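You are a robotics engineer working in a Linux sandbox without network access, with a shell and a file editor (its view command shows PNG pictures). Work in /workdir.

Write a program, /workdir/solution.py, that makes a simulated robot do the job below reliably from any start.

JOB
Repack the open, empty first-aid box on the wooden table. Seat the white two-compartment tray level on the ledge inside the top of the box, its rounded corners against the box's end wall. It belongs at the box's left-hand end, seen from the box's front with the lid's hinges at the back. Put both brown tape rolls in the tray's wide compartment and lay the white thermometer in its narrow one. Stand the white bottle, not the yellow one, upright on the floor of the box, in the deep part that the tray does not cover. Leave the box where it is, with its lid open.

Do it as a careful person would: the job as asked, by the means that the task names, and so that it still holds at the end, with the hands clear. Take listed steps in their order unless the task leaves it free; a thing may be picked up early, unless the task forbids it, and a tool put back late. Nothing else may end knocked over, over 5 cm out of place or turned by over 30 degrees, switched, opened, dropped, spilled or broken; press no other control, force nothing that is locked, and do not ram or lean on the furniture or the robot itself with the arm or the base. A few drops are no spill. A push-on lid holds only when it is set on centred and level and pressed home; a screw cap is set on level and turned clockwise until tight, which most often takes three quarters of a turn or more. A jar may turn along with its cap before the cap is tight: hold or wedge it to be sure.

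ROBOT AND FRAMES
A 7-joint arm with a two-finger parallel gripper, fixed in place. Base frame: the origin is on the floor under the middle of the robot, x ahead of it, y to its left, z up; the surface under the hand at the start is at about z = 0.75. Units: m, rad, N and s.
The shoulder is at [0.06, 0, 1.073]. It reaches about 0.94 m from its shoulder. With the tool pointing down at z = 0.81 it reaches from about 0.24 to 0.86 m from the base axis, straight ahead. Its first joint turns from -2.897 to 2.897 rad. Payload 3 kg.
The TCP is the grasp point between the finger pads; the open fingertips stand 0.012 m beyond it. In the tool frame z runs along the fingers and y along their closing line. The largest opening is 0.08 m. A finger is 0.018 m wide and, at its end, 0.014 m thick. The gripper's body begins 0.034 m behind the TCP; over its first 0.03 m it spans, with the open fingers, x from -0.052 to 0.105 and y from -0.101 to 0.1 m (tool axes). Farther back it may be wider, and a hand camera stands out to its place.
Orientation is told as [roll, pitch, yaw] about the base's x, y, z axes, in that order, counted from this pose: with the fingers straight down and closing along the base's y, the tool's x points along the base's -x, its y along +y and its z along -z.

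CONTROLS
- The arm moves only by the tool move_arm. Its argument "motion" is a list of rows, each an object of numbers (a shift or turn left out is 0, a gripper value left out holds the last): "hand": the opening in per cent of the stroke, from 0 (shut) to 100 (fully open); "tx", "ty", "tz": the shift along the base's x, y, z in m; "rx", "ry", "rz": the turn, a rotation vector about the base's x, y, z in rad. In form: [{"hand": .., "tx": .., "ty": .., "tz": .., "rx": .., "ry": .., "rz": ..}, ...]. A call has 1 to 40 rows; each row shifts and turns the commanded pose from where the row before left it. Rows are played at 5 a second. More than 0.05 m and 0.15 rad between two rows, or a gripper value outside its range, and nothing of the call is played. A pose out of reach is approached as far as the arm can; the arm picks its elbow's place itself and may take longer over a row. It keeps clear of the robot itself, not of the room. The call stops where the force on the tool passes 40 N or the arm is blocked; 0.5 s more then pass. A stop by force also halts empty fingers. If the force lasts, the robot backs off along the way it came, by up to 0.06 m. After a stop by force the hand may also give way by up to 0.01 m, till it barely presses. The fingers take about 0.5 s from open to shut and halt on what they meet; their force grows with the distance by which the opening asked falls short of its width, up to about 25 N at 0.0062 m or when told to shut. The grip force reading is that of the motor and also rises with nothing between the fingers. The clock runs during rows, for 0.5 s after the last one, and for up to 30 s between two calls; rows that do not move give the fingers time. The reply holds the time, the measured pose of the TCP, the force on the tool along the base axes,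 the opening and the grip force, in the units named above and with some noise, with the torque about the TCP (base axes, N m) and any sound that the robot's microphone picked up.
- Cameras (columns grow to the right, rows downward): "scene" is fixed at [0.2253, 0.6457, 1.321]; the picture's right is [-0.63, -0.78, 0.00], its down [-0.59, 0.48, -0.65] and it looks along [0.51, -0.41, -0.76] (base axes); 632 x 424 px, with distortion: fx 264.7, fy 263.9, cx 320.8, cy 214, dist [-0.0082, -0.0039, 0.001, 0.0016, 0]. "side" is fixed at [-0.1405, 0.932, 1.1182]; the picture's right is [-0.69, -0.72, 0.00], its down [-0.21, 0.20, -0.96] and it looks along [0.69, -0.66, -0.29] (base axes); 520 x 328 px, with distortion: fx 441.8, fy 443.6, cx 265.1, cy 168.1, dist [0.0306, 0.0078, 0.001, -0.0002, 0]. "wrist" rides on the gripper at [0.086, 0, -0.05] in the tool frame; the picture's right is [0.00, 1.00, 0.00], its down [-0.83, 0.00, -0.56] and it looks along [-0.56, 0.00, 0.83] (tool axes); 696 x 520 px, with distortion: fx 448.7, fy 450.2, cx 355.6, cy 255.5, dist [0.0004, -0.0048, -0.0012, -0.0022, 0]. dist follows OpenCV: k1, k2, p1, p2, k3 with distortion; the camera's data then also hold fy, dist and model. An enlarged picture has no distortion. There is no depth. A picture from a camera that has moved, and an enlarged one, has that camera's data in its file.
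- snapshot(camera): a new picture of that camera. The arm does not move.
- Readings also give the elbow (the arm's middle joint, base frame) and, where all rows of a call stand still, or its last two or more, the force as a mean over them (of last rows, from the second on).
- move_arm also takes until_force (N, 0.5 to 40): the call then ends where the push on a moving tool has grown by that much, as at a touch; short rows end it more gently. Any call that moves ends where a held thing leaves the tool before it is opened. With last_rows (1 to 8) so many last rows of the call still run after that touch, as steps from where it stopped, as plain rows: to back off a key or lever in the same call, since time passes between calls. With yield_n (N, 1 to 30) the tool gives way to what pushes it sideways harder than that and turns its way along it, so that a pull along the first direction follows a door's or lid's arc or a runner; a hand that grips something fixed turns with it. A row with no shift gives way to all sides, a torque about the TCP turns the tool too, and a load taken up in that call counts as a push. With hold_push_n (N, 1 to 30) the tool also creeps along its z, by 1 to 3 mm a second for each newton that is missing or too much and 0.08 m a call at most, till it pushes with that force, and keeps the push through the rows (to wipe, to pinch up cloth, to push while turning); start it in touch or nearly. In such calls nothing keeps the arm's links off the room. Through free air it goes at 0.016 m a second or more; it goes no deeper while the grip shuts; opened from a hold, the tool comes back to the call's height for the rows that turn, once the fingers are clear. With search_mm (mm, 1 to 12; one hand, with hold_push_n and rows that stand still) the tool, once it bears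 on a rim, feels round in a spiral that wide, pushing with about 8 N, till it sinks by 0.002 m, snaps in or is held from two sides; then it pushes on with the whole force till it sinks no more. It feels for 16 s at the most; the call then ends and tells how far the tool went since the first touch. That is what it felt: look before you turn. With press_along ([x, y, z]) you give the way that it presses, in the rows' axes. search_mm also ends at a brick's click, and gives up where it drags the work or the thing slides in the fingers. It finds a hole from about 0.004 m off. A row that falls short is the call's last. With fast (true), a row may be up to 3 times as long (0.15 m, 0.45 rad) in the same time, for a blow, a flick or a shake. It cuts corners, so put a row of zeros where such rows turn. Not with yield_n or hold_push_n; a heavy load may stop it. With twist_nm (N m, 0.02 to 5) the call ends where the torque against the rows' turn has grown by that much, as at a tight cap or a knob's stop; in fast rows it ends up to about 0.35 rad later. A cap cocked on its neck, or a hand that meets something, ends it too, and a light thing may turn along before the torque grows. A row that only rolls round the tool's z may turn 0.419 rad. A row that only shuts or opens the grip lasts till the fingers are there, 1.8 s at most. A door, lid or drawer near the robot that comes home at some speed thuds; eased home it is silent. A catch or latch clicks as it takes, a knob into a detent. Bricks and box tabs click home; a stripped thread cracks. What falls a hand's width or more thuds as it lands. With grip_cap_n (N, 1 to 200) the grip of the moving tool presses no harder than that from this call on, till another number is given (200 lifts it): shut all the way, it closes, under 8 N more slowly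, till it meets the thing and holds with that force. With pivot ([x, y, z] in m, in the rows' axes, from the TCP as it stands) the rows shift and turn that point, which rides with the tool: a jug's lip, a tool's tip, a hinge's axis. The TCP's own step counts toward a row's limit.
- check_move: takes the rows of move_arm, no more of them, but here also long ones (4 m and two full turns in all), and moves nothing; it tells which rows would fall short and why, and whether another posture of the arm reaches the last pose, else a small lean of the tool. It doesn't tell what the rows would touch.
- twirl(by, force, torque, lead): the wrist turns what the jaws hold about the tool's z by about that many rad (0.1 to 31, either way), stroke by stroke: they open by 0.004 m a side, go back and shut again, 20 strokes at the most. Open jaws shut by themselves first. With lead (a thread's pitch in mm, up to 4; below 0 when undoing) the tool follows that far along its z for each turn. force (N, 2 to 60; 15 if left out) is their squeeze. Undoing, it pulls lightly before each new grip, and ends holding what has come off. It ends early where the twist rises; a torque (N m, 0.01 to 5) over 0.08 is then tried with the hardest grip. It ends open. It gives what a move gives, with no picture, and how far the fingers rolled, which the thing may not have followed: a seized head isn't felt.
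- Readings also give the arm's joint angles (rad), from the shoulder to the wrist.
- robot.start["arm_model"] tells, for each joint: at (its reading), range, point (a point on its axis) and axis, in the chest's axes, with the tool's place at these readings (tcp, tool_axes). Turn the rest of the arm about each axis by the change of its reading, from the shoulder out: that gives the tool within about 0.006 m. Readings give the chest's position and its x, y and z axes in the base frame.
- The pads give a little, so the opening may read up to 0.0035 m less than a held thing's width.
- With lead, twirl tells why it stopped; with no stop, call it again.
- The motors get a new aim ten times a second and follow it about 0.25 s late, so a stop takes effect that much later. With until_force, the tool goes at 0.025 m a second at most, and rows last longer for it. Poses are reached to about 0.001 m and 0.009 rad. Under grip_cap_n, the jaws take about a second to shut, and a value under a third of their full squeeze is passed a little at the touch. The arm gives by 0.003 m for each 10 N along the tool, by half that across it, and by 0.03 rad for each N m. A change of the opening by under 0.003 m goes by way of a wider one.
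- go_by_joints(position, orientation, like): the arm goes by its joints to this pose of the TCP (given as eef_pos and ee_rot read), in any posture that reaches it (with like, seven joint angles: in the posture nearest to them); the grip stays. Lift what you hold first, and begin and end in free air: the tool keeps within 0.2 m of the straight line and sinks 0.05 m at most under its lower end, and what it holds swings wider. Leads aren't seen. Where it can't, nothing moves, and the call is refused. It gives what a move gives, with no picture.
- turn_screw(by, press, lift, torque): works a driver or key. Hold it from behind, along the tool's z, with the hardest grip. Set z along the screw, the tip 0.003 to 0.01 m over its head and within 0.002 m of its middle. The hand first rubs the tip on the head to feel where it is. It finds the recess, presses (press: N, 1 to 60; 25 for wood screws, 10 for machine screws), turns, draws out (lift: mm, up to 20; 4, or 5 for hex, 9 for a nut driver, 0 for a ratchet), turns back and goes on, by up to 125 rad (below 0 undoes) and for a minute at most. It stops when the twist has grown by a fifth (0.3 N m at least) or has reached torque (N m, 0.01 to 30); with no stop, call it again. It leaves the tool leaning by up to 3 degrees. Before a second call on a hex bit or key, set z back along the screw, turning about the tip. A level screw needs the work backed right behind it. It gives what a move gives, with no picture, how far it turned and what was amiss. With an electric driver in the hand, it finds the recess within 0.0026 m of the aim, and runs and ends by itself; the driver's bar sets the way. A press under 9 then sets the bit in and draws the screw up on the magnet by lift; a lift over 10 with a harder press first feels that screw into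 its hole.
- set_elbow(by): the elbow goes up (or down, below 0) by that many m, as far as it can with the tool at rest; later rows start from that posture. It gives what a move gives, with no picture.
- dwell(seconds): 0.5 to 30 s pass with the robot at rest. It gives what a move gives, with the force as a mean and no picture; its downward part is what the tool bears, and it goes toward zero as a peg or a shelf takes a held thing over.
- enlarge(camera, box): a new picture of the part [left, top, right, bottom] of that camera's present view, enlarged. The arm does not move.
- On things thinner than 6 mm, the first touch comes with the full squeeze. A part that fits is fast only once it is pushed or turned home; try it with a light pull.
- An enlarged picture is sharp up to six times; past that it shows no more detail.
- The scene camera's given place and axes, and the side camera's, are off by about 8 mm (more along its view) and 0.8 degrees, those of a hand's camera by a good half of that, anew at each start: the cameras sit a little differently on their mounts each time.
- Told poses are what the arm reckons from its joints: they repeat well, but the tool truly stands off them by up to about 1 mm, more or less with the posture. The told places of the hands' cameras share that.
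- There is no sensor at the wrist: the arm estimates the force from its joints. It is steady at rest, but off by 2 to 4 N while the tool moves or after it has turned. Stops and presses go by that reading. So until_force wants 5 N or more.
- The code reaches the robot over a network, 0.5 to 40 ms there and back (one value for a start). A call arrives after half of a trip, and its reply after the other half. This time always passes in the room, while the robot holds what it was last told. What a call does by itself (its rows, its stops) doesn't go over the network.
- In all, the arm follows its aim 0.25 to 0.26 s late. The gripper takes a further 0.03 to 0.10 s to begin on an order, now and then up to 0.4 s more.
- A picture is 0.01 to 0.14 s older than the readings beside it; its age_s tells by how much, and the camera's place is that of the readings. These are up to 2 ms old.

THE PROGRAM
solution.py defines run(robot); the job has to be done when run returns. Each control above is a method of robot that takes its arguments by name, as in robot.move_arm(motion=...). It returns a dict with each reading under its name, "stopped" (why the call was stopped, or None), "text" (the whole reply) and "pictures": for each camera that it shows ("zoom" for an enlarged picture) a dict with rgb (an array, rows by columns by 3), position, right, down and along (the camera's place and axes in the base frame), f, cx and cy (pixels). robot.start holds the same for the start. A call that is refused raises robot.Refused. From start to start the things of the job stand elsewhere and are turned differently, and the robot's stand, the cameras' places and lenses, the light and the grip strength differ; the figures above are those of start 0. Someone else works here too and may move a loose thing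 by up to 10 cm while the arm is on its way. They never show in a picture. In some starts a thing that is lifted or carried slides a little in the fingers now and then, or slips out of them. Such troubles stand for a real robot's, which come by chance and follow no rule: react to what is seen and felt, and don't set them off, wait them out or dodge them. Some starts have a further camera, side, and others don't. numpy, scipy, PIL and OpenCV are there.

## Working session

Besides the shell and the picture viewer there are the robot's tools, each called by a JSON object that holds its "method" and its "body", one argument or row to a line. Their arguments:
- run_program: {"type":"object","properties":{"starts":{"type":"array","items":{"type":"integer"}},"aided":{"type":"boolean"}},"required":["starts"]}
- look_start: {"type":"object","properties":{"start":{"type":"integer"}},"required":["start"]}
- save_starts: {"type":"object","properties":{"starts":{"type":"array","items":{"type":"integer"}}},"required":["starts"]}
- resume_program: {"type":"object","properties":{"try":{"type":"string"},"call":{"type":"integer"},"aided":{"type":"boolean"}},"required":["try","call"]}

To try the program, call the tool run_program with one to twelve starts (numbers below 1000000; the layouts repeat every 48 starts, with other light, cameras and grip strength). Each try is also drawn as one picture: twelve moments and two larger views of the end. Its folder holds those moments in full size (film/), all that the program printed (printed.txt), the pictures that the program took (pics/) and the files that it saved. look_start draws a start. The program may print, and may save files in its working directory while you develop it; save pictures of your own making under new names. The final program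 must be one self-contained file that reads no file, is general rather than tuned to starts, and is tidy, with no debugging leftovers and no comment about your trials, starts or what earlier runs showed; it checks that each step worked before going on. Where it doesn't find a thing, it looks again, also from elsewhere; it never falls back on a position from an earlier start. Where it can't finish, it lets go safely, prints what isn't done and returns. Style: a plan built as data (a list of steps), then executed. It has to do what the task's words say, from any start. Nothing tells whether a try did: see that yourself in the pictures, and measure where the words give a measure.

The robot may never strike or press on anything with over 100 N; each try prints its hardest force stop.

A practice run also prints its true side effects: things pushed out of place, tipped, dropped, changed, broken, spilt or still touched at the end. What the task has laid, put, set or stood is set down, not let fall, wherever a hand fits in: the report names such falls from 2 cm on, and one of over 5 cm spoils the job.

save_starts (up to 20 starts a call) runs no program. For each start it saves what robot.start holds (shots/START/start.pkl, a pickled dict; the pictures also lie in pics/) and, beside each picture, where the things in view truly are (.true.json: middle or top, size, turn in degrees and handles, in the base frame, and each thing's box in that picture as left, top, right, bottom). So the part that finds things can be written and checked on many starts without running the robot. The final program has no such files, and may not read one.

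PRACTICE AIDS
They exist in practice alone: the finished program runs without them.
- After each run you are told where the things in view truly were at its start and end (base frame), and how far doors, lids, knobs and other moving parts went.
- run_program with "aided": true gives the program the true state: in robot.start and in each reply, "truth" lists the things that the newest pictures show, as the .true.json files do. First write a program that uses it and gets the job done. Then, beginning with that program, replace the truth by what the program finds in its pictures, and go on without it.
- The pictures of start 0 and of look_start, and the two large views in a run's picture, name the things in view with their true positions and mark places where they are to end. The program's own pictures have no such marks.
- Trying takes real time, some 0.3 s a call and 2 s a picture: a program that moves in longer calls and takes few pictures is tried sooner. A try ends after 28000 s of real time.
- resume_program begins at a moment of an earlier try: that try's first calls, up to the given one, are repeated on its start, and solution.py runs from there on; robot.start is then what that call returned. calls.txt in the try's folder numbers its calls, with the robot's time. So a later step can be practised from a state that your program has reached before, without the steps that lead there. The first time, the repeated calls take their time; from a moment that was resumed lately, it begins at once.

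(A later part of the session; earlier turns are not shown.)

```bash
cd /workdir && cat src/40_planner.py
```

```text
# ---------------------------------------------------------------------------------------------
# Room: what is in the hand's way, as distances to things that reach down to the table
# ---------------------------------------------------------------------------------------------

CLUTTER_HEIGHT, MAP_HALF, MAP_CELL = 0.03, 1.1, 0.004
NORMALS = np.array([(np.cos(a) * np.cos(e), np.sin(a) * np.cos(e), np.sin(e))
                    for e, count in ((0, 24), (rad(25), 12), (rad(90), 1))
                    for a in np.linspace(0, 2 * np.pi, count, endpoint=False)], np.float32)


def outside_rounded(points, half_x, half_y, radius):
    """Signed level distance to a rounded rectangle."""
    dx, dy = abs(points[:, 0]) - half_x + radius, abs(points[:, 1]) - half_y + radius
    return np.hypot(np.maximum(dx, 0), np.maximum(dy, 0)) + np.minimum(np.maximum(dx, dy), 0) - radius


def box_distance(points):
    z = points[:, 2]
    lug = outside_rounded(points - [0, -0.088, 0], 0.031, 0.006, 0.001)
    outer = np.minimum(outside_rounded(points, *BOX_OUTER), lug)
    wall = np.max([outer, -outside_rounded(points, *BOX_OPENING), z - BOX_RIM], 0)
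    ledge = np.max([outer, -outside_rounded(points, *BOX_WELL), z - BOX_LEDGE], 0)
    lid = (HINGE_Y - points[:, 1]) * np.cos(LID_SLOPE) + np.clip(z - BOX_RIM, 0, 0.17) * np.sin(LID_SLOPE)
    return np.min([wall, ledge, np.maximum(outer, z - BOX_FLOOR), lid], 0)


def tray_distance(points):
    outer = outside_rounded(points, *TRAY_HALF, np.where(points[:, 0] < 0, *TRAY_CORNERS))
    wall = np.minimum(-outer - TRAY_WALL, abs(points[:, 0] - DIVIDER_X) - TRAY_WALL / 2)
    return np.maximum(outer, np.minimum(np.maximum(wall, points[:, 2] - TRAY_RIM), points[:, 2] - TRAY_FLOOR))


def thing_distance(thing, points):
    if thing.kind == "box":
        return box_distance(carry(inverse(thing.pose), points))
    if thing.kind == "tray" and tilt(thing.pose) < rad(30):
        return tray_distance(carry(inverse(thing.pose), points))
    result = np.full(len(points), 0.1)
    near = np.linalg.norm(points[:, :2] - thing.middle[:2], axis=1) < 0.17
    heights = points[near].astype(np.float32) @ NORMALS.T
    for part in thing.parts:
        result[near] = np.minimum(result[near], (heights - (part @ NORMALS.T).max(0)).max(1))
    return result


class Room:
    def __init__(self, things, table=None):
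        self.things, self.table = things, table

    def distance(self, points):
        result = np.full(len(points), 0.1)
        for thing in self.things:
            result = np.minimum(result, thing_distance(thing, points))
        return result

    def spare(self, poses, points, needs=0.0):
        """The least room to spare of the points, in each of the poses."""
        result = [(self.distance(carry(chunk, points).reshape(-1, 3)).reshape(len(chunk), -1) - needs).min(1)
                  for chunk in np.array_split(poses, len(poses) // 100 + 1) if len(chunk)]
        return np.concatenate(result) if result else np.zeros(0)

    def crowding(self, poses, points):
        """How near, from 0 to 1, the points come to the clutter on the table, in each of the poses."""
        points = carry(poses, points)
        spare = np.maximum(self.table.to_clutter(points), points[..., 2] - TABLE_Z - CLUTTER_HEIGHT)
        return ramp(spare.min(1), 0.012, 0.0)


class Table:
    """A map of where the table top has shown bare, and where only something unknown has shown."""

    def __init__(self):
        ticks = np.arange(-MAP_HALF, MAP_HALF, MAP_CELL)
        self.cells = block(ticks, ticks, (TABLE_Z,)).reshape(len(ticks), len(ticks), 3)
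        self.seen, self.bare = (np.zeros(self.cells.shape[:2], bool) for _ in range(2))

    def add(self, view, things):
        pixels = np.array([view.project(row) for row in self.cells])
        hidden = view.covered([part for thing in things for part in thing.parts], 5)
        self.seen |= view.at(view.free & ~hidden, pixels)
        self.bare |= view.at(view.free & (view.shows("wood") > 0.5), pixels)

    def _distance(self, clear, points):
        cells = np.clip((points[..., :2] + MAP_HALF) / MAP_CELL + 0.5, 0, len(clear) - 1).astype(int)
        return MAP_CELL * cv2.distanceTransform(clear.astype(np.uint8), cv2.DIST_L2, 5)[cells[..., 0], cells[..., 1]]

    def to_clutter(self, points):
        return self._distance(self.bare | ~self.seen, points)

    def bare_round(self, points):
        return self._distance(self.bare, points)

    def to_edge(self, points):
        solid = cv2.erode(self.bare.astype(np.uint8), np.ones((7, 7), np.uint8))
        if solid.any():
            cv2.fillConvexPoly(solid, cv2.convexHull(cv2.findNonZero(solid)), 1)
        return self._distance(solid, points)


# ---------------------------------------------------------------------------------------------
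# Paths
# ---------------------------------------------------------------------------------------------

TURNING_RADIUS = 0.6


def swing(arm, start, end):
    """Poses from start to end that go round the shoulder and roll the wrist the way it can go."""
    def polar(frame):
        point = frame[:3, 3]
        lean = Rotation.align_vectors([frame[:3, 2]], [[0, 0, -1]])[0]
        yaw = heading(lean.inv().as_matrix() @ frame[:3, :3] @ TOOL_DOWN)
        own_lean = Rotation.from_euler("z", -yaw).apply(lean.as_rotvec())
        return np.r_[arm.bearing(point), arm.radius(point), point[2],
                     wrapped(yaw - arm.bearing(point), -np.mean(arm.roll_range)), own_lean]

    def framed(state):
        result = pose(*arm.point_at(*state[:3]), state[0] + state[3]) @ twist(np.r_[0, 0, 0, state[4:]])
        result[:3, :3] = result[:3, :3] @ TOOL_DOWN
        return result

    first, last = polar(start), polar(end)
    last[0] = wrapped(last[0], first[0])
    states = [first, last]
    if abs(last[0] - first[0]) > 0.2 or abs(last[3] - first[3]) > 0.5:
        states[1:1] = [np.r_[s[0], min(s[1], TURNING_RADIUS), s[2:]] for s in (first, last)]
    path = []
    for a, b in zip(states, states[1:]):
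        d = b - a
        length = np.linalg.norm([d[0] * max(a[1], b[1]), d[1], d[2]])
        count = int(np.ceil(max(length / 0.035, np.hypot(d[0] + d[3], np.linalg.norm(d[4:])) / 0.12)))
        path += [a + d * k / count for k in range(count)]
    return np.array([start] + [framed(state) for state in path[1:]] + [end])


def lifted(room, path, body, margin):
    """The path, raised where the points of body would not pass over everything."""
    lift = np.zeros(len(path))
    tight = np.ones(len(path), bool)
    while tight.any():
        tight[tight] = room.spare(shifted(path[tight], z=lift[tight]), body) < margin
        tight &= path[:, 2, 3] + lift < TABLE_Z + 0.3
        lift[tight] += 0.01
    along = np.r_[0, np.cumsum(np.linalg.norm(np.diff(path[:, :2, 3], axis=0), axis=1))]
    needed = np.where(lift > 0, path[:, 2, 3] + lift, 0)
    ramps = np.max(needed - 0.7 * np.maximum(abs(along - along[:, None]) - 0.04, 0), 1)
    return shifted(path, z=np.maximum(ramps - path[:, 2, 3], 0))


def eased(arm, path):
    """The path, with the poses that are awkward to reach moved toward the shoulder or away from it."""
    offsets = np.array(sorted(np.arange(-0.25, 0.2501, 0.01), key=abs))
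    path = path.copy()
    for k in range(1, len(path) - 1):
        bearing, radius = arm.bearing(path[k, :3, 3]), arm.radius(path[k, :3, 3])
        usable = offsets[radius + offsets <= max(radius, TURNING_RADIUS + 0.05) + 1e-6]
        options = shifted(np.repeat(path[k:k + 1], len(usable), 0), usable * np.cos(bearing), usable * np.sin(bearing))
        path[k] = options[np.argmax(np.minimum(arm.slack(options), -0.03))]
    return path


def route(arm, room, end, body, margin=0.02):
    """A path to a pose that is in reach all the way and keeps the points of body clear."""
    path = lifted(room, swing(arm, arm.aim, end), body, margin)
    path = lifted(room, eased(arm, path), body, margin)
    if room.spare(path[1:-1], body).min(initial=1) < 0:
        raise Setback("no clear way")
    rises, sinks = apart(path[0], arm.aim) > 0.001, apart(path[-1], end) > 0.001
    return [path[0]] * 2 * int(rises) + list(path[1:]) + [path[-1], end] * int(sinks)


def way_out(room, tool, body):
    """The least level shift that takes the points of body out from under the box's rim."""
    shifts = lathe(*[(radius, 0.0) for radius in np.arange(0, 0.041, 0.005)])[::2]
    spare = room.spare(shifted(np.repeat(tool[None], len(shifts), 0), *shifts.T), body)
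    return shifts[np.argmax(np.minimum(spare, 0.008) - 0.3 * np.linalg.norm(shifts, axis=1))]


# ---------------------------------------------------------------------------------------------
# Grips
# ---------------------------------------------------------------------------------------------

@dataclass
class Choices:
    poses: np.ndarray
    costs: np.ndarray


@dataclass
class Grips(Choices):
    """Poses of the tool in a thing's frame, with the thing's width there and the openings to use."""
    width: float
    opening: float
    release: float


def unzipped(options):
    return np.array([o[0] for o in options]).reshape(-1, 4, 4), np.array([o[1] for o in options], float)


def spins(frame, cost=0.0):
    """The poses of a round thing that look the same."""
    return [(frame @ pose(yaw=rad(yaw)), cost) for yaw in range(0, 360, 15)]


def tip_depth(lean):
    """How far below the TCP the fingertips reach when they lean by so many degrees."""
    return 0.012 * np.cos(rad(lean)) + 0.009 * np.sin(rad(abs(lean)))


def tray_grips(any_wall, off_centre):
    """In line with its middle, so that it hangs level; only two walls will do inside the box."""
    walls = [(DIVIDER_X, 0.0, 90, 0.0), (TRAY_HALF[0] - 0.001, 0.0, 90, 1.0)]
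    if off_centre:
        walls += [(x, side * y, yaw, cost + 200 * y) for x, _, yaw, cost in walls
                  for y in (0.015, 0.03, 0.045, 0.06) for side in (-1, 1)]
    if any_wall:
        walls += [(0.001 - TRAY_HALF[0], 0.0, 90, 1.0)] + [(0.003, s * (TRAY_HALF[1] - 0.001), 0, 1.5) for s in (-1, 1)]
    options = [(hand_pose((x, y, 0.024), rad(yaw + flip), rad(lean)), cost + abs(lean) / 16)
               for (x, y, yaw, cost), flip, lean in product(walls, (0, 180), range(-32, 33, 4))]
    return Grips(*unzipped(options), TRAY_WALL, 0.022, 0.010)


def across(z, slant, upright):
    """Grips on a round thing's axis that slant from it; on one that lies, the hand may face either way."""
    facings = ((0, 1),) if upright else ((0, 1), (180, -1))
    return [hand_pose((0, 0, z), rad(yaw), rad(side * slant)) for yaw, side in facings]


def roll_grips(upright):
    """Across the roll, whether it stands or lies on its side."""
    height, plumb = (0.023, 0) if upright else (ROLL_HEIGHT / 2, 90)
    options = [(grip, abs(lean) / 16) for lean in range(-40, 41, 8) for grip in across(height, plumb + lean, upright)]
    return Grips(*unzipped(options), 2 * ROLL_RADIUS, 0.054, 0.040)


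def cap_grips(upright):
    """On the bottle's cap, with the fingertips just clear of its shoulder; a fallen bottle takes a slanting grip."""
    options = [(grip, abs(slant) / 16) for slant in (range(-30, 31, 6) if upright else range(36, 91, 6))
               for grip in across(0.093 + tip_depth(slant), slant, upright)]
    return Grips(*unzipped(options), 2 * CAP_RADIUS, 0.05, 0.046)


def belly_grips():
    """Across a fallen bottle, to move it as it lies."""
    options = [(grip, abs(lean) / 16 + 60 * abs(z - 0.045))
               for z, lean in product((0.015, 0.03, 0.045, 0.06), range(-16, 17, 8))
               for grip in across(z, 90 + lean, False)]
    return Grips(*unzipped(options), 2 * BOTTLE_RADIUS, 0.062, 0.052)


def thermometer_grips(upright, anywhere):
    """At its back end, so that its tip can be put down in the tray; the middle does only for parking it.

    Where it lies on its edge, the pads keep off its button."""
    places = ((-0.052, -0.046, -0.04) if upright else (-0.036,)) + (-0.025, -0.01) * anywhere
    options = []
    for x, flip, lean in product(places, (0, 180), (-24, -15, -8, 0, 8, 15, 24)):
        grip = hand_pose((x, 0, (0.0012 if upright else 0.005) + tip_depth(lean)), rad(flip), rad(lean))
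        cost = 150 * abs(x + (0.02 if anywhere else 0.04)) + abs(lean) / 8
        options.append((inverse(RESTS["thermometer"][not upright]) @ grip, cost))
    width = 2 * THERMOMETER_HALF if upright else THERMOMETER_HEIGHT
    return Grips(*unzipped(options), width, 0.036, width + 0.0074)


def grips_on(thing, parking=False):
    if thing.kind == "tray":
        return tray_grips(any_wall=parking, off_centre=thing.parked or thing.askew)
    if thing.kind == "thermometer":
        return thermometer_grips(thing.upright, anywhere=parking)
    if thing.kind == "bottle":
        return belly_grips() if parking and not thing.upright else cap_grips(thing.upright)
    return roll_grips(thing.upright)


# ---------------------------------------------------------------------------------------------
# Goals
# ---------------------------------------------------------------------------------------------

def resting(thing):
    """How a thing is set down: the tray level, the others as they lie now."""
    return RESTS[thing.kind][thing.kind != "tray" and not thing.upright]


def seat_goals(things, _):
    return Choices(*unzipped([(things["box"].pose @ pose(SEAT_X, 0, BOX_LEDGE), 0.0)]))


def roll_goals(things, roll):
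    """Places along the middle of the wide compartment; the first roll leaves room in front for the second."""
    tray = things["tray"]
    others = [thing for thing in things.values() if thing.kind == "roll" and thing is not roll and thing.views
              and np.linalg.norm(thing.middle[:2] - tray.middle[:2]) < 0.09]
    options = []
    for y in np.arange(-0.048, 0.0481, 0.006):
        goal = tray.pose @ pose(WIDE_X, y, TRAY_FLOOR)
        gap = min((np.linalg.norm(goal[:2, 3] - other.middle[:2]) for other in others), default=1) - 2 * ROLL_RADIUS
        if gap > 0.002 + 0.004 * sum(not thing.upright for thing in others + [roll]):
            options += spins(goal, 2 * np.exp(-gap / 0.005) + 10 * abs(y) if others else 120 * abs(y - 0.018))
    poses, costs = unzipped(options)
    return Choices(poses @ resting(roll), costs)


def thermometer_goals(things, thermometer):
    """The fingers do not fit into the narrow compartment, so the tip is put down and the held end stays above."""
    options = []
    for yaw, slope, gap in product((-90, 90), (12, 15, 18, 21), (0.0, 0.003, 0.007)):
        goal = pose(NARROW_X, 0.005 * np.sign(yaw), 0, rad(yaw), rad(slope)) @ resting(thermometer)
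        rise = TRAY_FLOOR + gap - carry(goal, np.vstack(SHAPES["thermometer"]))[:, 2].min()
        options.append((things["tray"].pose @ shifted(goal, z=rise), 200 * rise + 100 * gap))
    return Choices(*unzipped(options))


def bottle_goals(things, _):
    options = []
    for x, y in product((0.046, 0.058, 0.068), (-0.028, -0.014, 0.0)):
        options += spins(things["box"].pose @ pose(x, y, BOX_FLOOR), 30 * np.hypot(x - 0.058, y))
    return Choices(*unzipped(options))


def parking_goals(arm, room, thing, wanted_gap):
    """Bare places on the table, near the thing and away from all others."""
    radius = np.linalg.norm(Thing(thing.kind, resting(thing)).points[:, :2], axis=1).max()
    spots = room.table.cells[::4, ::4].reshape(-1, 3)
    spots = spots[(abs(arm.radius(spots) - 0.54) < 0.2) & (room.table.bare_round(spots) > radius + 0.01)]
    others = np.vstack([other.points[::3, :2] for other in room.things])
    gaps = np.linalg.norm(spots[:, None, :2] - others, axis=2).min(1) - radius
    costs = 8 * np.linalg.norm(spots[:, :2] - thing.middle[:2], axis=1) + 60 * np.maximum(wanted_gap - gaps, 0)
    chosen = []
    for k in np.argsort(costs):
        if len(chosen) < 8 and gaps[k] > 0.02 and all(np.linalg.norm(spots[k] - spots[j]) > 0.04 for j in chosen):
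            chosen.append(k)
    poses, costs = unzipped([option for k in chosen for option in spins(pose(*spots[k]), costs[k])[::2]])
    return Choices(poses @ resting(thing), costs)


# ---------------------------------------------------------------------------------------------
# Choosing
# ---------------------------------------------------------------------------------------------

# How high above the grip the hand comes in at a thing's start, and at its goal.
RISES = {"tray": (0.13, 0.07), "roll": (0.1, 0.07), "thermometer": (0.1, 0.115), "bottle": (0.08, 0.125)}


@dataclass
class Move:
    """A thing's poses before and after, the grip that takes it from one to the other, and the view at that grip."""
    start: np.ndarray
    goal: np.ndarray
    grip: np.ndarray
    grips: Grips
    view: object = None


def pose_costs(arm, room, poses, opening, rise):
    """What speaks against coming down to each pose of the tool; infinite without reach or room."""
    points, needs = hand_points(opening)
    slack = np.minimum(arm.slack(poses), arm.slack(backed(poses, rise)))
    lowest = (poses[:, 2, :3] @ points.T + poses[:, 2, 3:] - needs).min(1) + 0.001
    spare = np.where((slack > 0) & (lowest > TABLE_Z), 0.1, -1.0)
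    for height in np.linspace(0, rise, 4):
        usable = spare > 0
        spare[usable] = np.minimum(spare[usable], room.spare(backed(poses[usable], height), points, needs))
    costs = np.where(spare > 0, 2 * np.exp(-abs(slack) / 0.15) + 3 * np.exp(-abs(spare) / 0.004), np.inf)
    costs[spare > 0] += 6 * room.crowding(poses[spare > 0], points)
    return costs


def best_ends(arm, room, ends, grips, opening, rise, turn_cost=0.0):
    """For each grip, the best of a thing's poses at one end of its way, and what that costs."""
    poses = (ends.poses[None] @ grips[:, None]).reshape(-1, 4, 4)
    turns = np.linalg.norm(poses[:, :3, :3] - arm.aim[:3, :3], axis=(1, 2))
    costs = (pose_costs(arm, room, poses, opening, rise) + turn_cost * turns).reshape(len(grips), -1) + ends.costs
    return ends.poses[costs.argmin(1)], costs.min(1)


def leading_on(arm, room, thing, stops, goals):
    """Those stops from which a thing can be taken on to a goal, with the cost of that added."""
    (rise, rise_at_goal), grips = RISES[thing.kind], grips_on(Thing(thing.kind, resting(thing)))
    if not len(stops.poses) or not len(goals.poses):
        return stops
    onward = grips.costs + best_ends(arm, room, goals, grips.poses, grips.release, rise_at_goal)[1]
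    usable = np.isfinite(onward)
    if not usable.any():
        return stops
    poses = (stops.poses[:, None] @ grips.poses[usable]).reshape(-1, 4, 4)
    costs = (pose_costs(arm, room, poses, grips.opening, rise).reshape(len(stops.poses), -1) + onward[usable]).min(1)
    return Choices(stops.poses[np.isfinite(costs)], (stops.costs + costs)[np.isfinite(costs)])


def best_move(arm, room, thing, grips, goals, turn_cost=0.2):
    """The easiest way to take a thing to one of its goals with one grip, or None."""
    rise, rise_at_goal = RISES[thing.kind]
    same = spins(thing.pose) if thing.kind in ROUND and thing.upright else [(thing.pose, 0.0)]
    starts, costs = best_ends(arm, room, Choices(*unzipped(same)), grips.poses, grips.opening, rise, turn_cost)
    usable = np.flatnonzero(np.isfinite(costs))
    if not len(usable) or not len(goals.poses):
        return None
    ends, more = best_ends(arm, room, goals, grips.poses[usable], grips.release, rise_at_goal)
    costs = (costs + grips.costs)[usable] + more
    best = costs.argmin()
    if not np.isfinite(costs[best]):
        return None
    return Move(starts[usable[best]], ends[best], grips.poses[usable[best]], grips)
```

```bash
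cd /workdir && cat src/30_arm.py && sed -n 1,231p src/10_shapes.py
```

```text
# ---------------------------------------------------------------------------------------------
# The arm
# ---------------------------------------------------------------------------------------------

STROKE = 0.08
ROW_SHIFT, ROW_TURN, ROWS_PER_CALL = 0.04, 0.13, 40
STRAIGHT_ELBOW, FOREARM_KINK = 0.467, 0.212
TOUCH_N = 7.0


class Arm:
    """Moves the tool by poses, and knows which poses are in easy reach with the elbow up."""

    def __init__(self, robot):
        self.robot = robot
        self.reading = robot.start
        model = robot.start["arm_model"]
        joints = np.array(model["point"])
        tool_z = np.array(model["tool_axes"])[2]
        self.shoulder = joints[1] + robot.start["chest position"]
        self.upper = np.linalg.norm(joints[3] - joints[1])
        self.fore = np.linalg.norm(joints[4] - joints[3])
        self.tool_length = (model["tcp"] - joints[4]) @ tool_z
        self.tool_offset = np.linalg.norm(np.cross(model["tcp"] - joints[4], tool_z))
        self.roll_range = model["range"][6]
        self.aim = self.pose
        self.opening = STROKE

    @property
    def pose(self):
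        result = pose(*self.reading["eef_pos"], *self.reading["ee_rot"][::-1])
        result[:3, :3] = result[:3, :3] @ TOOL_DOWN
        return result

    @property
    def width(self):
        return self.reading["grip_width"]

    def bearing(self, point):
        return np.arctan2(point[..., 1] - self.shoulder[1], point[..., 0] - self.shoulder[0])

    def radius(self, point):
        return np.linalg.norm(point[..., :2] - self.shoulder[:2], axis=-1)

    def point_at(self, bearing, radius, z):
        return np.r_[self.shoulder[:2] + radius * np.array([np.cos(bearing), np.sin(bearing)]), z]

    def slack(self, poses):
        """How far, in rad, the joints stay from an awkward posture; negative is out of reach."""
        along = poses[..., :3, 2]
        flange = poses[..., :3, 3] - self.tool_length * along - self.shoulder
        forearm = unit(flange * [1, 1, 0])
        for _ in range(8):
            offset = unit(forearm - along * np.sum(forearm * along, -1, keepdims=True))
            wrist = flange - self.tool_offset * offset
            span, out = np.linalg.norm(wrist, axis=-1), np.linalg.norm(wrist[..., :2], axis=-1)
            cosine = (span ** 2 - self.upper ** 2 - self.fore ** 2) / (2 * self.upper * self.fore)
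            bend = np.arccos(np.clip(cosine, -1, 1))
            pitch = (np.arctan2(wrist[..., 2], out) - FOREARM_KINK
                     - np.arctan2(self.upper * np.sin(bend), self.fore + self.upper * np.cos(bend)))
            forearm = unit(wrist * [1, 1, 0]) * np.cos(pitch)[..., None] + np.sin(pitch)[..., None] * [0, 0, 1]
        elbow = STRAIGHT_ELBOW + bend - 10 * np.maximum(cosine - 1, 0)
        wrist_bend = np.arccos(np.clip(np.sum(forearm * along, -1), -1, 1))
        outward = np.sum(unit(np.cross(offset, along)) * unit(np.cross([0, 0, 1], wrist)), -1)
        roll = wrapped(np.arctan2(np.sum(offset * poses[..., :3, 1], -1), -np.sum(offset * poses[..., :3, 0], -1)),
                       np.mean(self.roll_range))
        return np.min([elbow - 0.72, 2.97 - elbow, wrist_bend - 0.25, outward - 0.2, 5 * (out - 0.14),
                       roll - self.roll_range[0] - 0.15, self.roll_range[1] - 0.15 - roll], axis=0)

    def play(self, rows, **options):
        """Play rows; True if all of them were played in full."""
        for first in range(0, len(rows), ROWS_PER_CALL):
            self.reading = self.robot.move_arm(motion=rows[first:first + ROWS_PER_CALL], **options)
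            if self.reading["stopped"] or "out of reach" in self.reading["text"]:
                self.aim = self.pose
                return False
        return True

    def follow(self, path, row_shift=ROW_SHIFT, opening=None, **options):
        """Go through the poses of a path; True if the tool got to its end."""
        rows = []
        for target in path:
            step = np.r_[target[:3, 3] - self.aim[:3, 3], turn_between(self.aim, target)]
            count = int(np.ceil(max(np.linalg.norm(step[:3]) / row_shift, np.linalg.norm(step[3:]) / ROW_TURN, 1e-6)))
            rows += [dict(zip(("tx", "ty", "tz", "rx", "ry", "rz"), (step / count).tolist())) for _ in range(count)]
            self.aim = target
        if opening is not None:
            self.opening = opening
            rows[0]["hand"] = 100 * opening / STROKE
        arrived = self.play(rows, **options) and apart(self.pose, path[-1]) < 0.008
        self.aim = self.aim if arrived else self.pose
        return arrived

    def go(self, *path, **options):
        if not self.follow(path, **options):
            raise Setback(f"the arm was held up ({self.reading['stopped'] or 'out of reach'})")

    def settle(self, target, tolerance=0.0007):
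        """Go to a pose, and take out what the arm falls short by."""
        self.go(target, row_shift=0.02)
        for _ in range(3):
            if apart(self.pose, target) < tolerance and np.linalg.norm(turn_between(self.pose, target)) < 0.005:
                break
            self.aim = self.pose
            self.go(target)

    def feel_down(self, target, force=TOUCH_N):
        """Go gently down to a pose; returns how far above it the tool met something, twice if early."""
        left = np.inf
        for _ in range(3):
            self.follow([target], row_shift=0.005, until_force=force)
            before, left = left, self.pose[2, 3] - target[2, 3]
            if left < 0.005 or before - left < 0.0015:
                break
            self.follow([shifted(self.pose, z=0.003)])
        return left

    def grip(self, opening, rows=1):
        self.opening = opening
        self.play([{"hand": 100 * opening / STROKE}] * rows)

    def rest(self, seconds=0.5):
        self.reading = self.robot.dwell(seconds=seconds)

    def raise_elbow(self):
        """Bring the elbow back over the line from shoulder to wrist where it has drifted aside."""
        elbow = np.array(self.reading["elbow"]) - self.shoulder
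        wrist = self.pose[:3, 3] - self.tool_length * self.pose[:3, 2] - self.shoulder
        if abs(elbow @ unit(np.cross([0, 0, 1], wrist))) > 0.07:
            self.reading = self.robot.set_elbow(by=0.3)
            self.aim = self.pose
"""Repack the first-aid box: seat the tray, fill it, and stand the white bottle beside it.

Things are found with the wrist camera by their colours and outlines, and the camera's seat on
the hand is calibrated on the way. Grips, goals and paths are chosen from candidates by reach and
clearance. Poses are 4 x 4 matrices in the base frame; a thing's frame lies in the middle of its foot.
"""
from dataclasses import dataclass, field, replace
from functools import lru_cache, partial
from itertools import product
from typing import Callable

import cv2
import numpy as np
from scipy.ndimage import gaussian_filter1d, map_coordinates
from scipy.spatial.transform import Rotation

rad = np.radians
TABLE_Z = 0.75
TOOL_DOWN = np.diag([-1.0, 1.0, -1.0])


class Setback(Exception):
    """An attempt did not work out; the step may look again and start over."""


# ---------------------------------------------------------------------------------------------
# Poses
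# ---------------------------------------------------------------------------------------------

def pose(x=0.0, y=0.0, z=0.0, yaw=0.0, pitch=0.0, roll=0.0):
    result = np.eye(4)
    result[:3, :3] = Rotation.from_euler("xyz", [roll, pitch, yaw]).as_matrix()
    result[:3, 3] = x, y, z
    return result


def hand_pose(point, yaw, lean=0.0):
    """The tool at a point, facing along yaw, its fingertips leaning that way by lean."""
    result = pose(*point, yaw, -lean)
    result[:3, :3] = result[:3, :3] @ TOOL_DOWN
    return result


def twist(vector):
    """A shift and a rotation vector as a pose."""
    result = np.eye(4)
    result[:3, :3] = Rotation.from_rotvec(vector[3:]).as_matrix()
    result[:3, 3] = vector[:3]
    return result


def inverse(poses):
    return np.linalg.inv(poses)


def carry(poses, points):
    """Points, given in the frame of one pose or of many, in the outer frame."""
    return points @ np.swapaxes(poses[..., :3, :3], -1, -2) + poses[..., None, :3, 3]


def shifted(poses, x=0.0, y=0.0, z=0.0):
    result = poses.copy()
    result[..., :3, 3] += np.stack(np.broadcast_arrays(x, y, z), -1)
    return result


def backed(tools, distance):
    """Poses of the tool drawn back upward, as steeply as it goes without a shift along the closing line."""
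    closing = tools[..., :3, 1]
    return shifted(tools, *(distance * unit([0, 0, 1] - closing * closing[..., 2:])).T)


def heading(frame):
    return np.arctan2(frame[1, 0], frame[0, 0])


def tilt(frame):
    return np.arccos(np.clip(frame[2, 2], -1, 1))


def apart(first, second):
    return np.linalg.norm(first[:3, 3] - second[:3, 3])


def turn_between(first, second):
    return Rotation.from_matrix(second[:3, :3] @ first[:3, :3].T).as_rotvec()


def wrapped(angle, middle=0.0):
    return (angle - middle + np.pi) % (2 * np.pi) - np.pi + middle


def ramp(values, low, high):
    return np.clip((values - low) / (high - low), 0, 1)


def unit(vectors):
    return vectors / np.maximum(np.linalg.norm(vectors, axis=-1, keepdims=True), 1e-12)


# ---------------------------------------------------------------------------------------------
# Shapes, each a list of convex point sets
# ---------------------------------------------------------------------------------------------

def rounded(half_x, half_y, z, radius, right_radius=None):
    """A level rectangle with rounded corners; those at +x may have a radius of their own."""
    right = radius if right_radius is None else right_radius
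    corners = []
    for k, (sx, sy, r) in enumerate([(1, 1, right), (-1, 1, radius), (-1, -1, radius), (1, -1, right)]):
        angle = rad(90 * k + np.linspace(0, 90, 7))
        corners.append(np.c_[sx * (half_x - r) + r * np.cos(angle),
                             sy * (half_y - r) + r * np.sin(angle), np.full(7, z)])
    return np.vstack(corners)


def lathe(*profile):
    """Circles about z, from pairs of radius and height."""
    angle = np.linspace(0, 2 * np.pi, 24, endpoint=False)
    return np.vstack([np.c_[r * np.cos(angle), r * np.sin(angle), np.full(24, z)] for r, z in profile])


def evenly(corners, count):
    """So many points at even distances on a closed line."""
    corners = np.vstack([corners, corners[:1]])
    run = np.r_[0, np.cumsum(np.linalg.norm(np.diff(corners, axis=0), axis=1))]
    return np.stack([np.interp(np.linspace(0, run[-1], count, endpoint=False), run, axis) for axis in corners.T], 1)


def block(xs, ys, zs):
    return np.array(list(product(xs, ys, zs)), float)


# The box's x runs to its right and its y to its hinges. The tray's x runs from its rounded end to
# its straight one, so a seated tray has the box's axes. The thermometer's x runs to its tip.
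BOX_RIM, BOX_LEDGE, BOX_FLOOR = 0.0985, 0.064, 0.003
BOX_OUTER, BOX_OPENING, BOX_WELL = (0.128, 0.088, 0.042), (0.121, 0.0805, 0.034), (0.109, 0.067, 0.025)
HINGE_Y, LID_SLOPE = 0.094, rad(17.0)
TRAY_HALF, TRAY_RIM, TRAY_FLOOR, TRAY_WALL = (0.063, 0.078), 0.033, 0.003, 0.002
TRAY_CORNERS, DIVIDER_X, SEAT_X = (0.032, 0.004), 0.019, -0.0535
WIDE_X, NARROW_X = -0.0215, 0.0405
ROLL_RADIUS, CORE_RADIUS, ROLL_HEIGHT = 0.0175, 0.0127, 0.025
THERMOMETER_HALF, THERMOMETER_HEIGHT, THERMOMETER_TIP = 0.0098, 0.011, 0.064
BOTTLE_RADIUS, BOTTLE_HEIGHT, CAP_RADIUS = 0.021, 0.116, 0.013

SHAPES = {
    "box": [np.vstack([rounded(*BOX_OUTER[:2], z, BOX_OUTER[2]) for z in (0.0905, BOX_RIM)]),
            np.vstack([rounded(0.1223, 0.0815, 0.062, 0.0365), rounded(0.1238, 0.083, 0.092, 0.038)]),
            np.vstack([rounded(0.1112, 0.0703, 0.0015, 0.025), rounded(0.1168, 0.0785, BOX_LEDGE, 0.034)]),
            block((-0.030, 0.030), (-0.093, -0.086), (0.0895, 0.097))],
    "tray": [np.vstack([rounded(0.0622, 0.0772, 0.0, 0.0312, 0.003),
                        rounded(*TRAY_HALF, TRAY_RIM, *TRAY_CORNERS)])],
    "roll": [lathe((ROLL_RADIUS, 0.0), (ROLL_RADIUS, ROLL_HEIGHT - 0.001), (0.016, ROLL_HEIGHT))],
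    "thermometer": [np.vstack([block((-0.062, 0.002), (-0.0098, 0.0098), (0.0015, 0.0095)),
                               block((-0.064, 0.002), (-0.008, 0.008), (0.0, THERMOMETER_HEIGHT)),
                               block((0.024,), (-0.003, 0.003), (0.0, THERMOMETER_HEIGHT)),
                               block((0.026,), (-0.0042, 0.0042), (0.002, 0.009))]),
                    np.vstack([block((0.026,), (-0.003, 0.003), (0.0025, 0.0085)),
                               block((0.052,), (-0.002, 0.002), (0.0035, 0.0075)),
                               block((0.064,), (-0.0014, 0.0014), (0.004, 0.007))])],
    "bottle": [lathe((0.019, 0.0), (BOTTLE_RADIUS, 0.003), (BOTTLE_RADIUS, 0.068), (0.019, 0.079),
                     (0.0155, 0.088), (0.011, 0.097)),
               lathe((CAP_RADIUS, 0.098), (CAP_RADIUS, BOTTLE_HEIGHT))],
    "yellow bottle": [lathe((0.021, 0.0), (0.021, 0.075), (0.015, 0.1))],
}


# The ways in which a thing can come to rest on a level surface.
RESTS = {
    "box": [pose()], "tray": [pose()],
    "thermometer": [pose(), pose(0, THERMOMETER_HEIGHT / 2, THERMOMETER_HALF, roll=rad(90))],
    "roll": [pose(), pose(-ROLL_HEIGHT / 2, 0, ROLL_RADIUS, pitch=rad(90))],
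    "bottle": [pose(), pose(-BOTTLE_HEIGHT / 2, 0, BOTTLE_RADIUS, pitch=rad(90))],
}
ROUND = ("roll", "bottle")


@dataclass(eq=False)
class Thing:
    """A thing, with the views that have shown it in its pose; without any, the pose is only a guess.

    It is askew where it rests on something uneven, fallen from a slip till it is set down again,
    and parked once it has been set aside."""
    kind: str
    pose: np.ndarray
    views: list = field(default_factory=list)
    askew: bool = False
    fallen: bool = False
    parked: bool = False

    @property
    def upright(self):
        return tilt(self.pose) < rad(50)

    @property
    def parts(self):
        return [carry(self.pose, part) for part in SHAPES[self.kind]]

    @property
    def points(self):
        return np.vstack(self.parts)

    @property
    def middle(self):
        local = np.vstack(SHAPES[self.kind])
        return carry(self.pose, (local.min(0) + local.max(0))[None] / 2)[0]


def hand_points(opening):
    """Points on the hand's lower side in the tool frame, and the room that each of them needs."""
    across = np.linspace(-0.009, 0.009, 5)
    outer = [(0.0, 0.012), (0.0035, 0.012), (0.007, 0.012), (0.0105, 0.012), (0.014, 0.012), (0.0, 0.002),
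             (0.014, 0.002), (0.0, -0.008), (0.0145, -0.008), (0.018, -0.012), (0.0215, -0.016),
             (0.026, -0.022), (0.026, -0.030)]
    fingers = [(x, side * (opening / 2 + y), z) for x in across for side in (-1, 1) for y, z in outer]
    wings = np.linspace(-0.101, 0.101, 21)
    body = np.vstack([
        block((-0.019, 0.0, 0.019), wings, (-0.034,)),
        block((-0.024, 0.024), wings[::2], (-0.07, -0.11)),
        block((-0.052, -0.04), (-0.016, 0.0, 0.016), (-0.040, -0.075)),
        [(x, y, z) for x, z in ((0.075, -0.064), (0.086, -0.054), (0.097, -0.046), (0.111, -0.066))
         for y in (-0.015, 0.0, 0.015)],
        [(0.04, 0.0, -0.084), (0.06, 0.0, -0.075)],
        lathe((0.046, -0.105), (0.055, -0.17), (0.06, -0.24))[::2]])
    return np.vstack([fingers, body]), np.r_[np.full(len(fingers), 0.002), np.full(len(body), 0.006)]


def finger_parts(opening):
    """Both fingers in the tool frame."""
    pieces = (((0.0, 0.014), (-0.008, 0.012)), ((0.002, 0.026), (-0.034, -0.022)))
    tip, root = (block((-0.0095, 0.0095), opening / 2 + np.array(ys), zs) for ys, zs in pieces)
    return [part * [1, side, 1] for part in (tip, np.vstack([tip[tip[:, 2] < 0], root])) for side in (-1, 1)]
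```

```bash
cd /workdir && cat dev/trace.py dev/chaos.py dev/chaos.txt dev/res.py dev/build.sh dev/t34.py dev/t35.py dev/lib.py; ls; ls dev
```

```text
import sys, time, traceback, functools, pickle
sys.path.append('/workdir/dev')
from spy import Spy, true_poses
_run = run
np.set_printoptions(suppress=True, precision=1, linewidth=200)
SPY = None; DEPTH = [0]


def _err(thing):
    tr = [(T, r) for k, T, r in true_poses(SPY.truth) if k == thing.kind]
    if not tr: return 'no truth'
    T, r = min(tr, key=lambda e: apart(e[0], thing.pose))
    if thing.kind == 'box': d = (inverse(T) @ thing.pose)[:3, 3]
    else: d = T[:3, :3].T @ (thing.middle - r['centre'])
    return f"err {d * 1000}" + ('' if thing.kind in ROUND else f" yaw {np.degrees(wrapped(heading(thing.pose) - heading(T))):.1f}") + f" tilt {np.degrees(tilt(thing.pose)):.0f}/{r.get('tilt')}"


def _say(t): print(f"{SPY.calls:4d} {SPY.read['t']:5.0f}s p{len(SPY.log):<3d}" + ' ' * DEPTH[0] + t)


def _wrap(owner, name, after=None, tag=False):
    f = getattr(owner, name) if isinstance(owner, type) else globals()[name]

    def g(*a, **k):
        label = name + ' ' + ' '.join(x if isinstance(x, str) else x.kind for x in a if isinstance(x, (str, Thing)))
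        if tag: SPY.tag = label; _say(label)
        DEPTH[0] += 1
        try: r = f(*a, **k)
        finally: DEPTH[0] -= 1
        if after: _say(label + ': ' + after(r, *a))
        return r
    setattr(owner, name, g) if isinstance(owner, type) else globals().__setitem__(name, g)


for n in ('approach', 'take', 'set_down', 'let_go', 'put_back', 'make_room'): _wrap(None, n, tag=True)
for n in ('survey', 'search', 'look_into_box'): _wrap(Scene, n, tag=True)
_wrap(Scene, 'sight', lambda r, s, name, view, *a: f"{r} " + (f"match {s.match(s.things[name], view):.2f} n {len(s.things[name].views)} {_err(s.things[name])}" if r else ''))
_wrap(Scene, 'sight_askew', lambda r, s, name, views, *a: f"{r} " + (f"askew {s.things[name].askew} match {[round(float(s.match(s.things[name], v)), 2) for v in views]} {_err(s.things[name])}" if r else ''))
_wrap(None, 'way_out', lambda r, *a: str(r * 1000))
_wrap(Scene, 'calibrate', lambda r, s, tray, *a: f"{r} {_err(tray)} lens {s.lens.error[:3, 3] * 1000} {[round(float(Edges(v, tray).match()), 2) for v in tray.views]}", tag=True)
_wrap(Scene, 'candidates', lambda r, s, name: str([(round(float(a), 2), (t.middle[:2] * 100).round().astype(int).tolist()) for a, t in r]))
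_wrap(Arm, 'feel_down', lambda r, a, *x: f"left {r * 1000:.1f} w {a.width * 1000:.1f}")
_wrap(None, 'best_move', lambda m, *a: 'None' if m is None else f"grip {m.grip[:3, 3] * 1000} z {m.grip[:3, 2]} goal {m.goal[:3, 3] * 100}")
_lib = Scene.look_into_box


def _look_into_box(s):
    _lib(s); t = seen_in(s, 'tray', 'box')
    if t is not None and s.in_box(s.things['tray']): _say(f"  seat off {(t.pose[:3, 3] - [SEAT_X, 0, BOX_LEDGE]) * 1000} yaw {np.degrees(heading(t.pose)):.1f}")


Scene.look_into_box = _look_into_box
_unm = check_unmoved


def check_unmoved(scene, thing, least):
    snap = scene.snap
    def spy():
        view = snap(); seen = scene.refit(thing, view, .005)
        _say(f"  unmoved? match {scene.match(seen, view):.2f}/{least:.2f} shift {apart(seen.pose, thing.pose) * 1000:.1f} n {len(Edges(view, thing).points)} {_err(thing)}")
        return view
    scene.snap = spy
    try: return _unm(scene, thing, least)
    finally: del scene.snap


def run(robot):
    global SPY
    SPY = robot = Spy(robot)
    out = sys.stdout; sys.stdout = open('notes.txt', 'w', buffering=1)
    try: _run(robot)
    except Exception: traceback.print_exc(file=sys.stdout)
    print('cpu', round(time.process_time()), 'rss', __import__('resource').getrusage(0).ru_maxrss // 1024)
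    robot.save(); sys.stdout.close(); sys.stdout = out
    print(open('notes.txt').read().split('\n')[-3][:200])


# dev only: lets a held thing go, or loosens the grip, somewhere on its way
CHAOS = eval(open('/workdir/dev/chaos.txt').read())
PACKING[:] = [PACKING[k] for k in CHAOS['steps']]
_rng = np.random.default_rng(int(time.time() * 1000) % 100000 + __import__('os').getpid())
_left = dict(CHAOS['events']); _armed = {}
_take, _play = take, Arm.play


def take(scene, thing, move, match):
    _armed.clear()
    if thing.kind in _left and _left[thing.kind][0] == 'swing':
        angle = rad(_rng.uniform(*_left.pop(thing.kind)[1:])); _say(f'CHAOS swing {np.degrees(angle):.0f}')
        view = scene.snap; planned = move.start @ move.grip; x = move.grip[0, 3]
        _take(scene, thing, move, match); arm = scene.arm
        pinch = pose(*carry(move.start, np.array([[x, 0, 0.006]]))[0], heading(move.start))
        leaned = pinch @ pose(pitch=-angle) @ inverse(pinch) @ planned
        arm.go(shifted(planned, z=.001), row_shift=.02); arm.grip(.03, 3); arm.go(shifted(leaned, z=.003)); arm.grip(0, 3); arm.go(shifted(leaned, z=.12))
        return
    if thing.kind in _left and _left[thing.kind][0] == 'topple':
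        way = rad(_rng.uniform(*_left.pop(thing.kind)[1:])); _say(f'CHAOS topple {np.degrees(way):.0f}')
        _take(scene, thing, move, match); arm = scene.arm; grip = move.start @ move.grip
        foot = pose(*move.start[:3, 3], way); leaned = shifted(foot @ pose(pitch=rad(28)) @ inverse(foot) @ grip, -.05 * np.cos(way), -.05 * np.sin(way), .012)
        arm.follow([shifted(leaned, z=.05), leaned], row_shift=.02); arm.grip(.06, 3); arm.follow([shifted(arm.aim, z=.08)]); arm.grip(0, 2)
        raise Setback('chaos')
    if thing.kind in _left:
        mode, low, high = _left.pop(thing.kind)
        _armed.update(mode=mode, start=(move.start @ move.grip)[:3, 3], goal=(move.goal @ move.grip)[:3, 3], share=_rng.uniform(low, high))
    _take(scene, thing, move, match)


def _chaos_play(arm, rows, **options):
    if _armed and arm.opening == 0:
        places = np.array(arm.reading['eef_pos']) + np.cumsum([[r.get(k, 0) for k in ('tx', 'ty', 'tz')] for r in rows], 0)
        whole = np.linalg.norm((_armed['goal'] - _armed['start'])[:2])
        due = (places[:, 2] > _armed['start'][2] + 0.06) & (np.linalg.norm((places - _armed['goal'])[:, :2], axis=1) <= whole * (1 - _armed['share']) + 0.006)
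        if due.any():
            k, mode = int(due.argmax()) + 1, _armed['mode']; _armed.clear()
            _say(f'CHAOS {mode} at {places[k - 1] * 100}')
            if mode == 'drop':
                tail = [dict(r) for r in rows[k:k + 2]] or [{}]
                tail[0]['hand'] = (arm.width + 0.004) / STROKE * 100
                _play(arm, (rows[:k] + tail)[-40:] if k < 38 else tail); _play(arm, [{'hand': 0}] * 2); arm.aim = arm.pose
                arm.reading['stopped'] = 'the held thing left the tool'
                return False
            if not _play(arm, rows[:k]): return False
            _play(arm, [{'hand': 0}] * 3, grip_cap_n=CHAOS.get('cap', 1)); _play(arm, [{'hand': 0}] * 2, grip_cap_n=200)
            return _play(arm, rows[k:], **options) if rows[k:] else True
    return _play(arm, rows, **options)


Arm.play = _chaos_play
dict(steps=[0,4], events={'bottle': ('topple', 190, 290)})
import sys,glob,re
for f in sorted(glob.glob(f'/workdir/runs/{sys.argv[1]}_start*/notes.txt'),key=lambda f:int(re.search(r'start(\d+)',f)[1])):
    L=open(f).read().split('\n'); print('==',f.split('/')[-2],L[-2]); n=0
    for i,l in enumerate(L):
        show=l.startswith(('Setback','Not done','Traceback')) or 'make_room' in l or 'False' in l or 'Error' in l
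        m=re.search(r'sight .*match ([\d.]+) n \d+ err \[(.*?)\]',l)
        if m and (float(m[1])<.6 or max(abs(float(x)) for x in m[2].split())>4): show=True
        m=re.search(r'calibrate tray: True err \[(.*?)\]',l)
        if m and max(abs(float(x)) for x in m[1].split())>2: show=True
        m=re.search(r'left ([\d.-]+)',l)
        if m and float(m[1])>8: show=True
        if 'stopped=' in l and 'as much as was asked' not in l and 'stopped=None' not in l and 'held thing' not in l: show=True
        n+=show
        if show and n<13: print(f'  {i:3d}',re.sub(r' +',' ',l.replace('; the commanded pose is now the measured one','').replace('the arm was held up ',''))[:150])
#!/bin/bash
# build.sh [extra files]: solution.py from src/*.py
cd /workdir; cat src/[0-9]*.py "$@" > solution.py; python3 -c "import ast;ast.parse(open('solution.py').read())" && wc -l solution.py
from lib import *
import json
from PIL import Image
def pics(run,n,first=0):
    s=pickle.load(open(f'/workdir/shots/{n}/start.pkl','rb')); lens=Lens(s['pictures']['wrist'],tool_of(s),s['grip_width'])
    for f in sorted(glob.glob(f'/workdir/runs/{run}/pics/*_wrist.png')):
        i=int(f.split('/')[-1][:3])
        if i<first: continue
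        p=json.load(open(f[:-3]+'json')); p['rgb']=np.array(Image.open(f).convert('RGB'))
        yield i,p,View(p,lens,.08)
if __name__=='__main__':
  for i,p,v in pics('031_start38',38,139):
    if i>260: break
    out=[]
    for s,t in find(v,'thermometer')[:2]:
        if s>.15: out.append(f"{s:.2f} m{Edges(v,t).match():.2f} l{likeness(v,'thermometer',t.pose[None])[0]:.2f} la{likeness(v,'thermometer',t.pose[None],surroundings('thermometer',RESTS['thermometer'][not t.upright]))[0]:.2f} up{int(t.upright)} {(t.middle[:2]*100).round()}")
    print(i,round(p['position'][2],2),' | '.join(out))
from lib import *
from t14 import lens_for
def table_of(run):
    L,lens=load(run); table=Table(); seen=[]
    first=[l for l in L if l['tag'].startswith(('survey','calibrate')) and l['call']<45]
    for l in first:
        for k,T,r in true_poses(l['truth']):
            if not any(k==a.kind and apart(T,a.pose)<.005 for a in seen): T[2,3]=.75; seen.append(Thing(k,T,[1]))
    for l in first: table.add(view_of(l,lens),seen)
    return table,seen,L
if __name__=='__main__':
  ims=[]
  for f in sorted(glob.glob('/workdir/runs/029*/log.pkl')+glob.glob('/workdir/runs/030*/log.pkl')):
    run=f.split('/')[-2]; table,seen,L=table_of(run)
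    print(run,[(t.kind[:4],int(100*table.to_edge(t.middle[None])[0])) for t in seen if t.kind!='box'])
    im=np.zeros(table.bare.shape+(3,),np.uint8); im[table.seen]=(90,0,0); im[table.to_edge(table.cells)>0]=(0,0,160); im[table.bare]=(200,170,60)
    for t in seen: cv2.circle(im,tuple(int(x) for x in ((t.middle[:2]+1.1)/.004)[::-1]),4,(255,255,255),-1)
    cv2.circle(im,(275,275),4,(0,255,0),-1)
    ims.append(cv2.resize(im,(275,275),interpolation=cv2.INTER_AREA))
  cv2.imwrite('/workdir/view/a.png',np.vstack([np.hstack(ims[k:k+6]) for k in range(0,18,6)])[...,::-1])
import glob,sys,pickle,time
sys.path.append('/workdir/dev')
exec(''.join(open(f).read() for f in sorted(glob.glob('/workdir/src/[0-9]*.py'))))
from spy import true_poses
from mont import mont
from show import bright
np.set_printoptions(suppress=True,precision=1,linewidth=200)
def tool_of(read):
    r=pose(*read['eef_pos'],*read['ee_rot'][::-1]); r[:3,:3]=r[:3,:3]@TOOL_DOWN; return r
def load(run):
    L=pickle.load(open(f'/workdir/runs/{run}/log.pkl','rb')); n=int(run.split('start')[1])
    try:
        s=pickle.load(open(f'/workdir/shots/{n}/start.pkl','rb')); lens=Lens(s['pictures']['wrist'],tool_of(s),s['grip_width'])
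    except FileNotFoundError: lens=Lens(L[0]['pic'],tool_of(L[0]['read']),L[0]['read']['grip_width'])
    return L,lens
def view_of(l,lens): return View(l['pic'],lens,l['read']['grip_width'])
def truths(l,kind): return [T for k,T,r in true_poses(l['truth']) if k==kind]
def drawn(l,v,things,others=(),scale=1,plain=False):
    im=np.ascontiguousarray(bright(l['pic']['rgb']))
    im[~v.free]=im[~v.free]//2+np.array([60,0,0],np.uint8)
    if scale!=1: im=cv2.resize(im,None,fx=scale,fy=scale,interpolation=cv2.INTER_CUBIC)
    for t in things:
        e=Edges(v,t,others,plain); o,f=e.offsets(3); f=f>.008; u=(v.project(e.points)+.5)*scale-.5
        for a,good in zip(u,f&(abs(o)<1.5)): cv2.circle(im,(int(a[0]*16),int(a[1]*16)),16,(0,255,0) if good else (0,0,255),-1,cv2.LINE_AA,4)
    return im
def err(t,T):
    d=inverse(T)@t.pose; return np.r_[d[:3,3]*1000, np.degrees(heading(d))]
dev
pics
runs
shots
solution.py
src
start0
view
__pycache__
aided.py
base.py
boxviews.pkl
build.sh
cal.pkl
cal0.py
captest.py
chaos.py
chaos.txt
cols.py
ed.py
fallback_v1.py
final_v2.py
he.npy
lib.py
mont.py
peek.py
rect.py
res.py
shape.py
shape2.py
show.py
slides.py
slips.py
spy.py
summ.py
t.py
t1.py
t10.py
t11.py
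t12.py
t13.py
t14.py
t15.py
t16.py
t16b.py
t17.py
t18.py
t19.py
t2.py
t20.py
t21.py
t22.py
t23.py
t24.py
t25.py
t26.py
t27.py
t28.py
t29.py
t3.py
t30.py
t31.py
t32.py
t33.py
t34.py
t35.py
t4.py
t5.py
t6.py
t7.py
t8.py
t9.py
trace.py
x.npy
x2.npy
```

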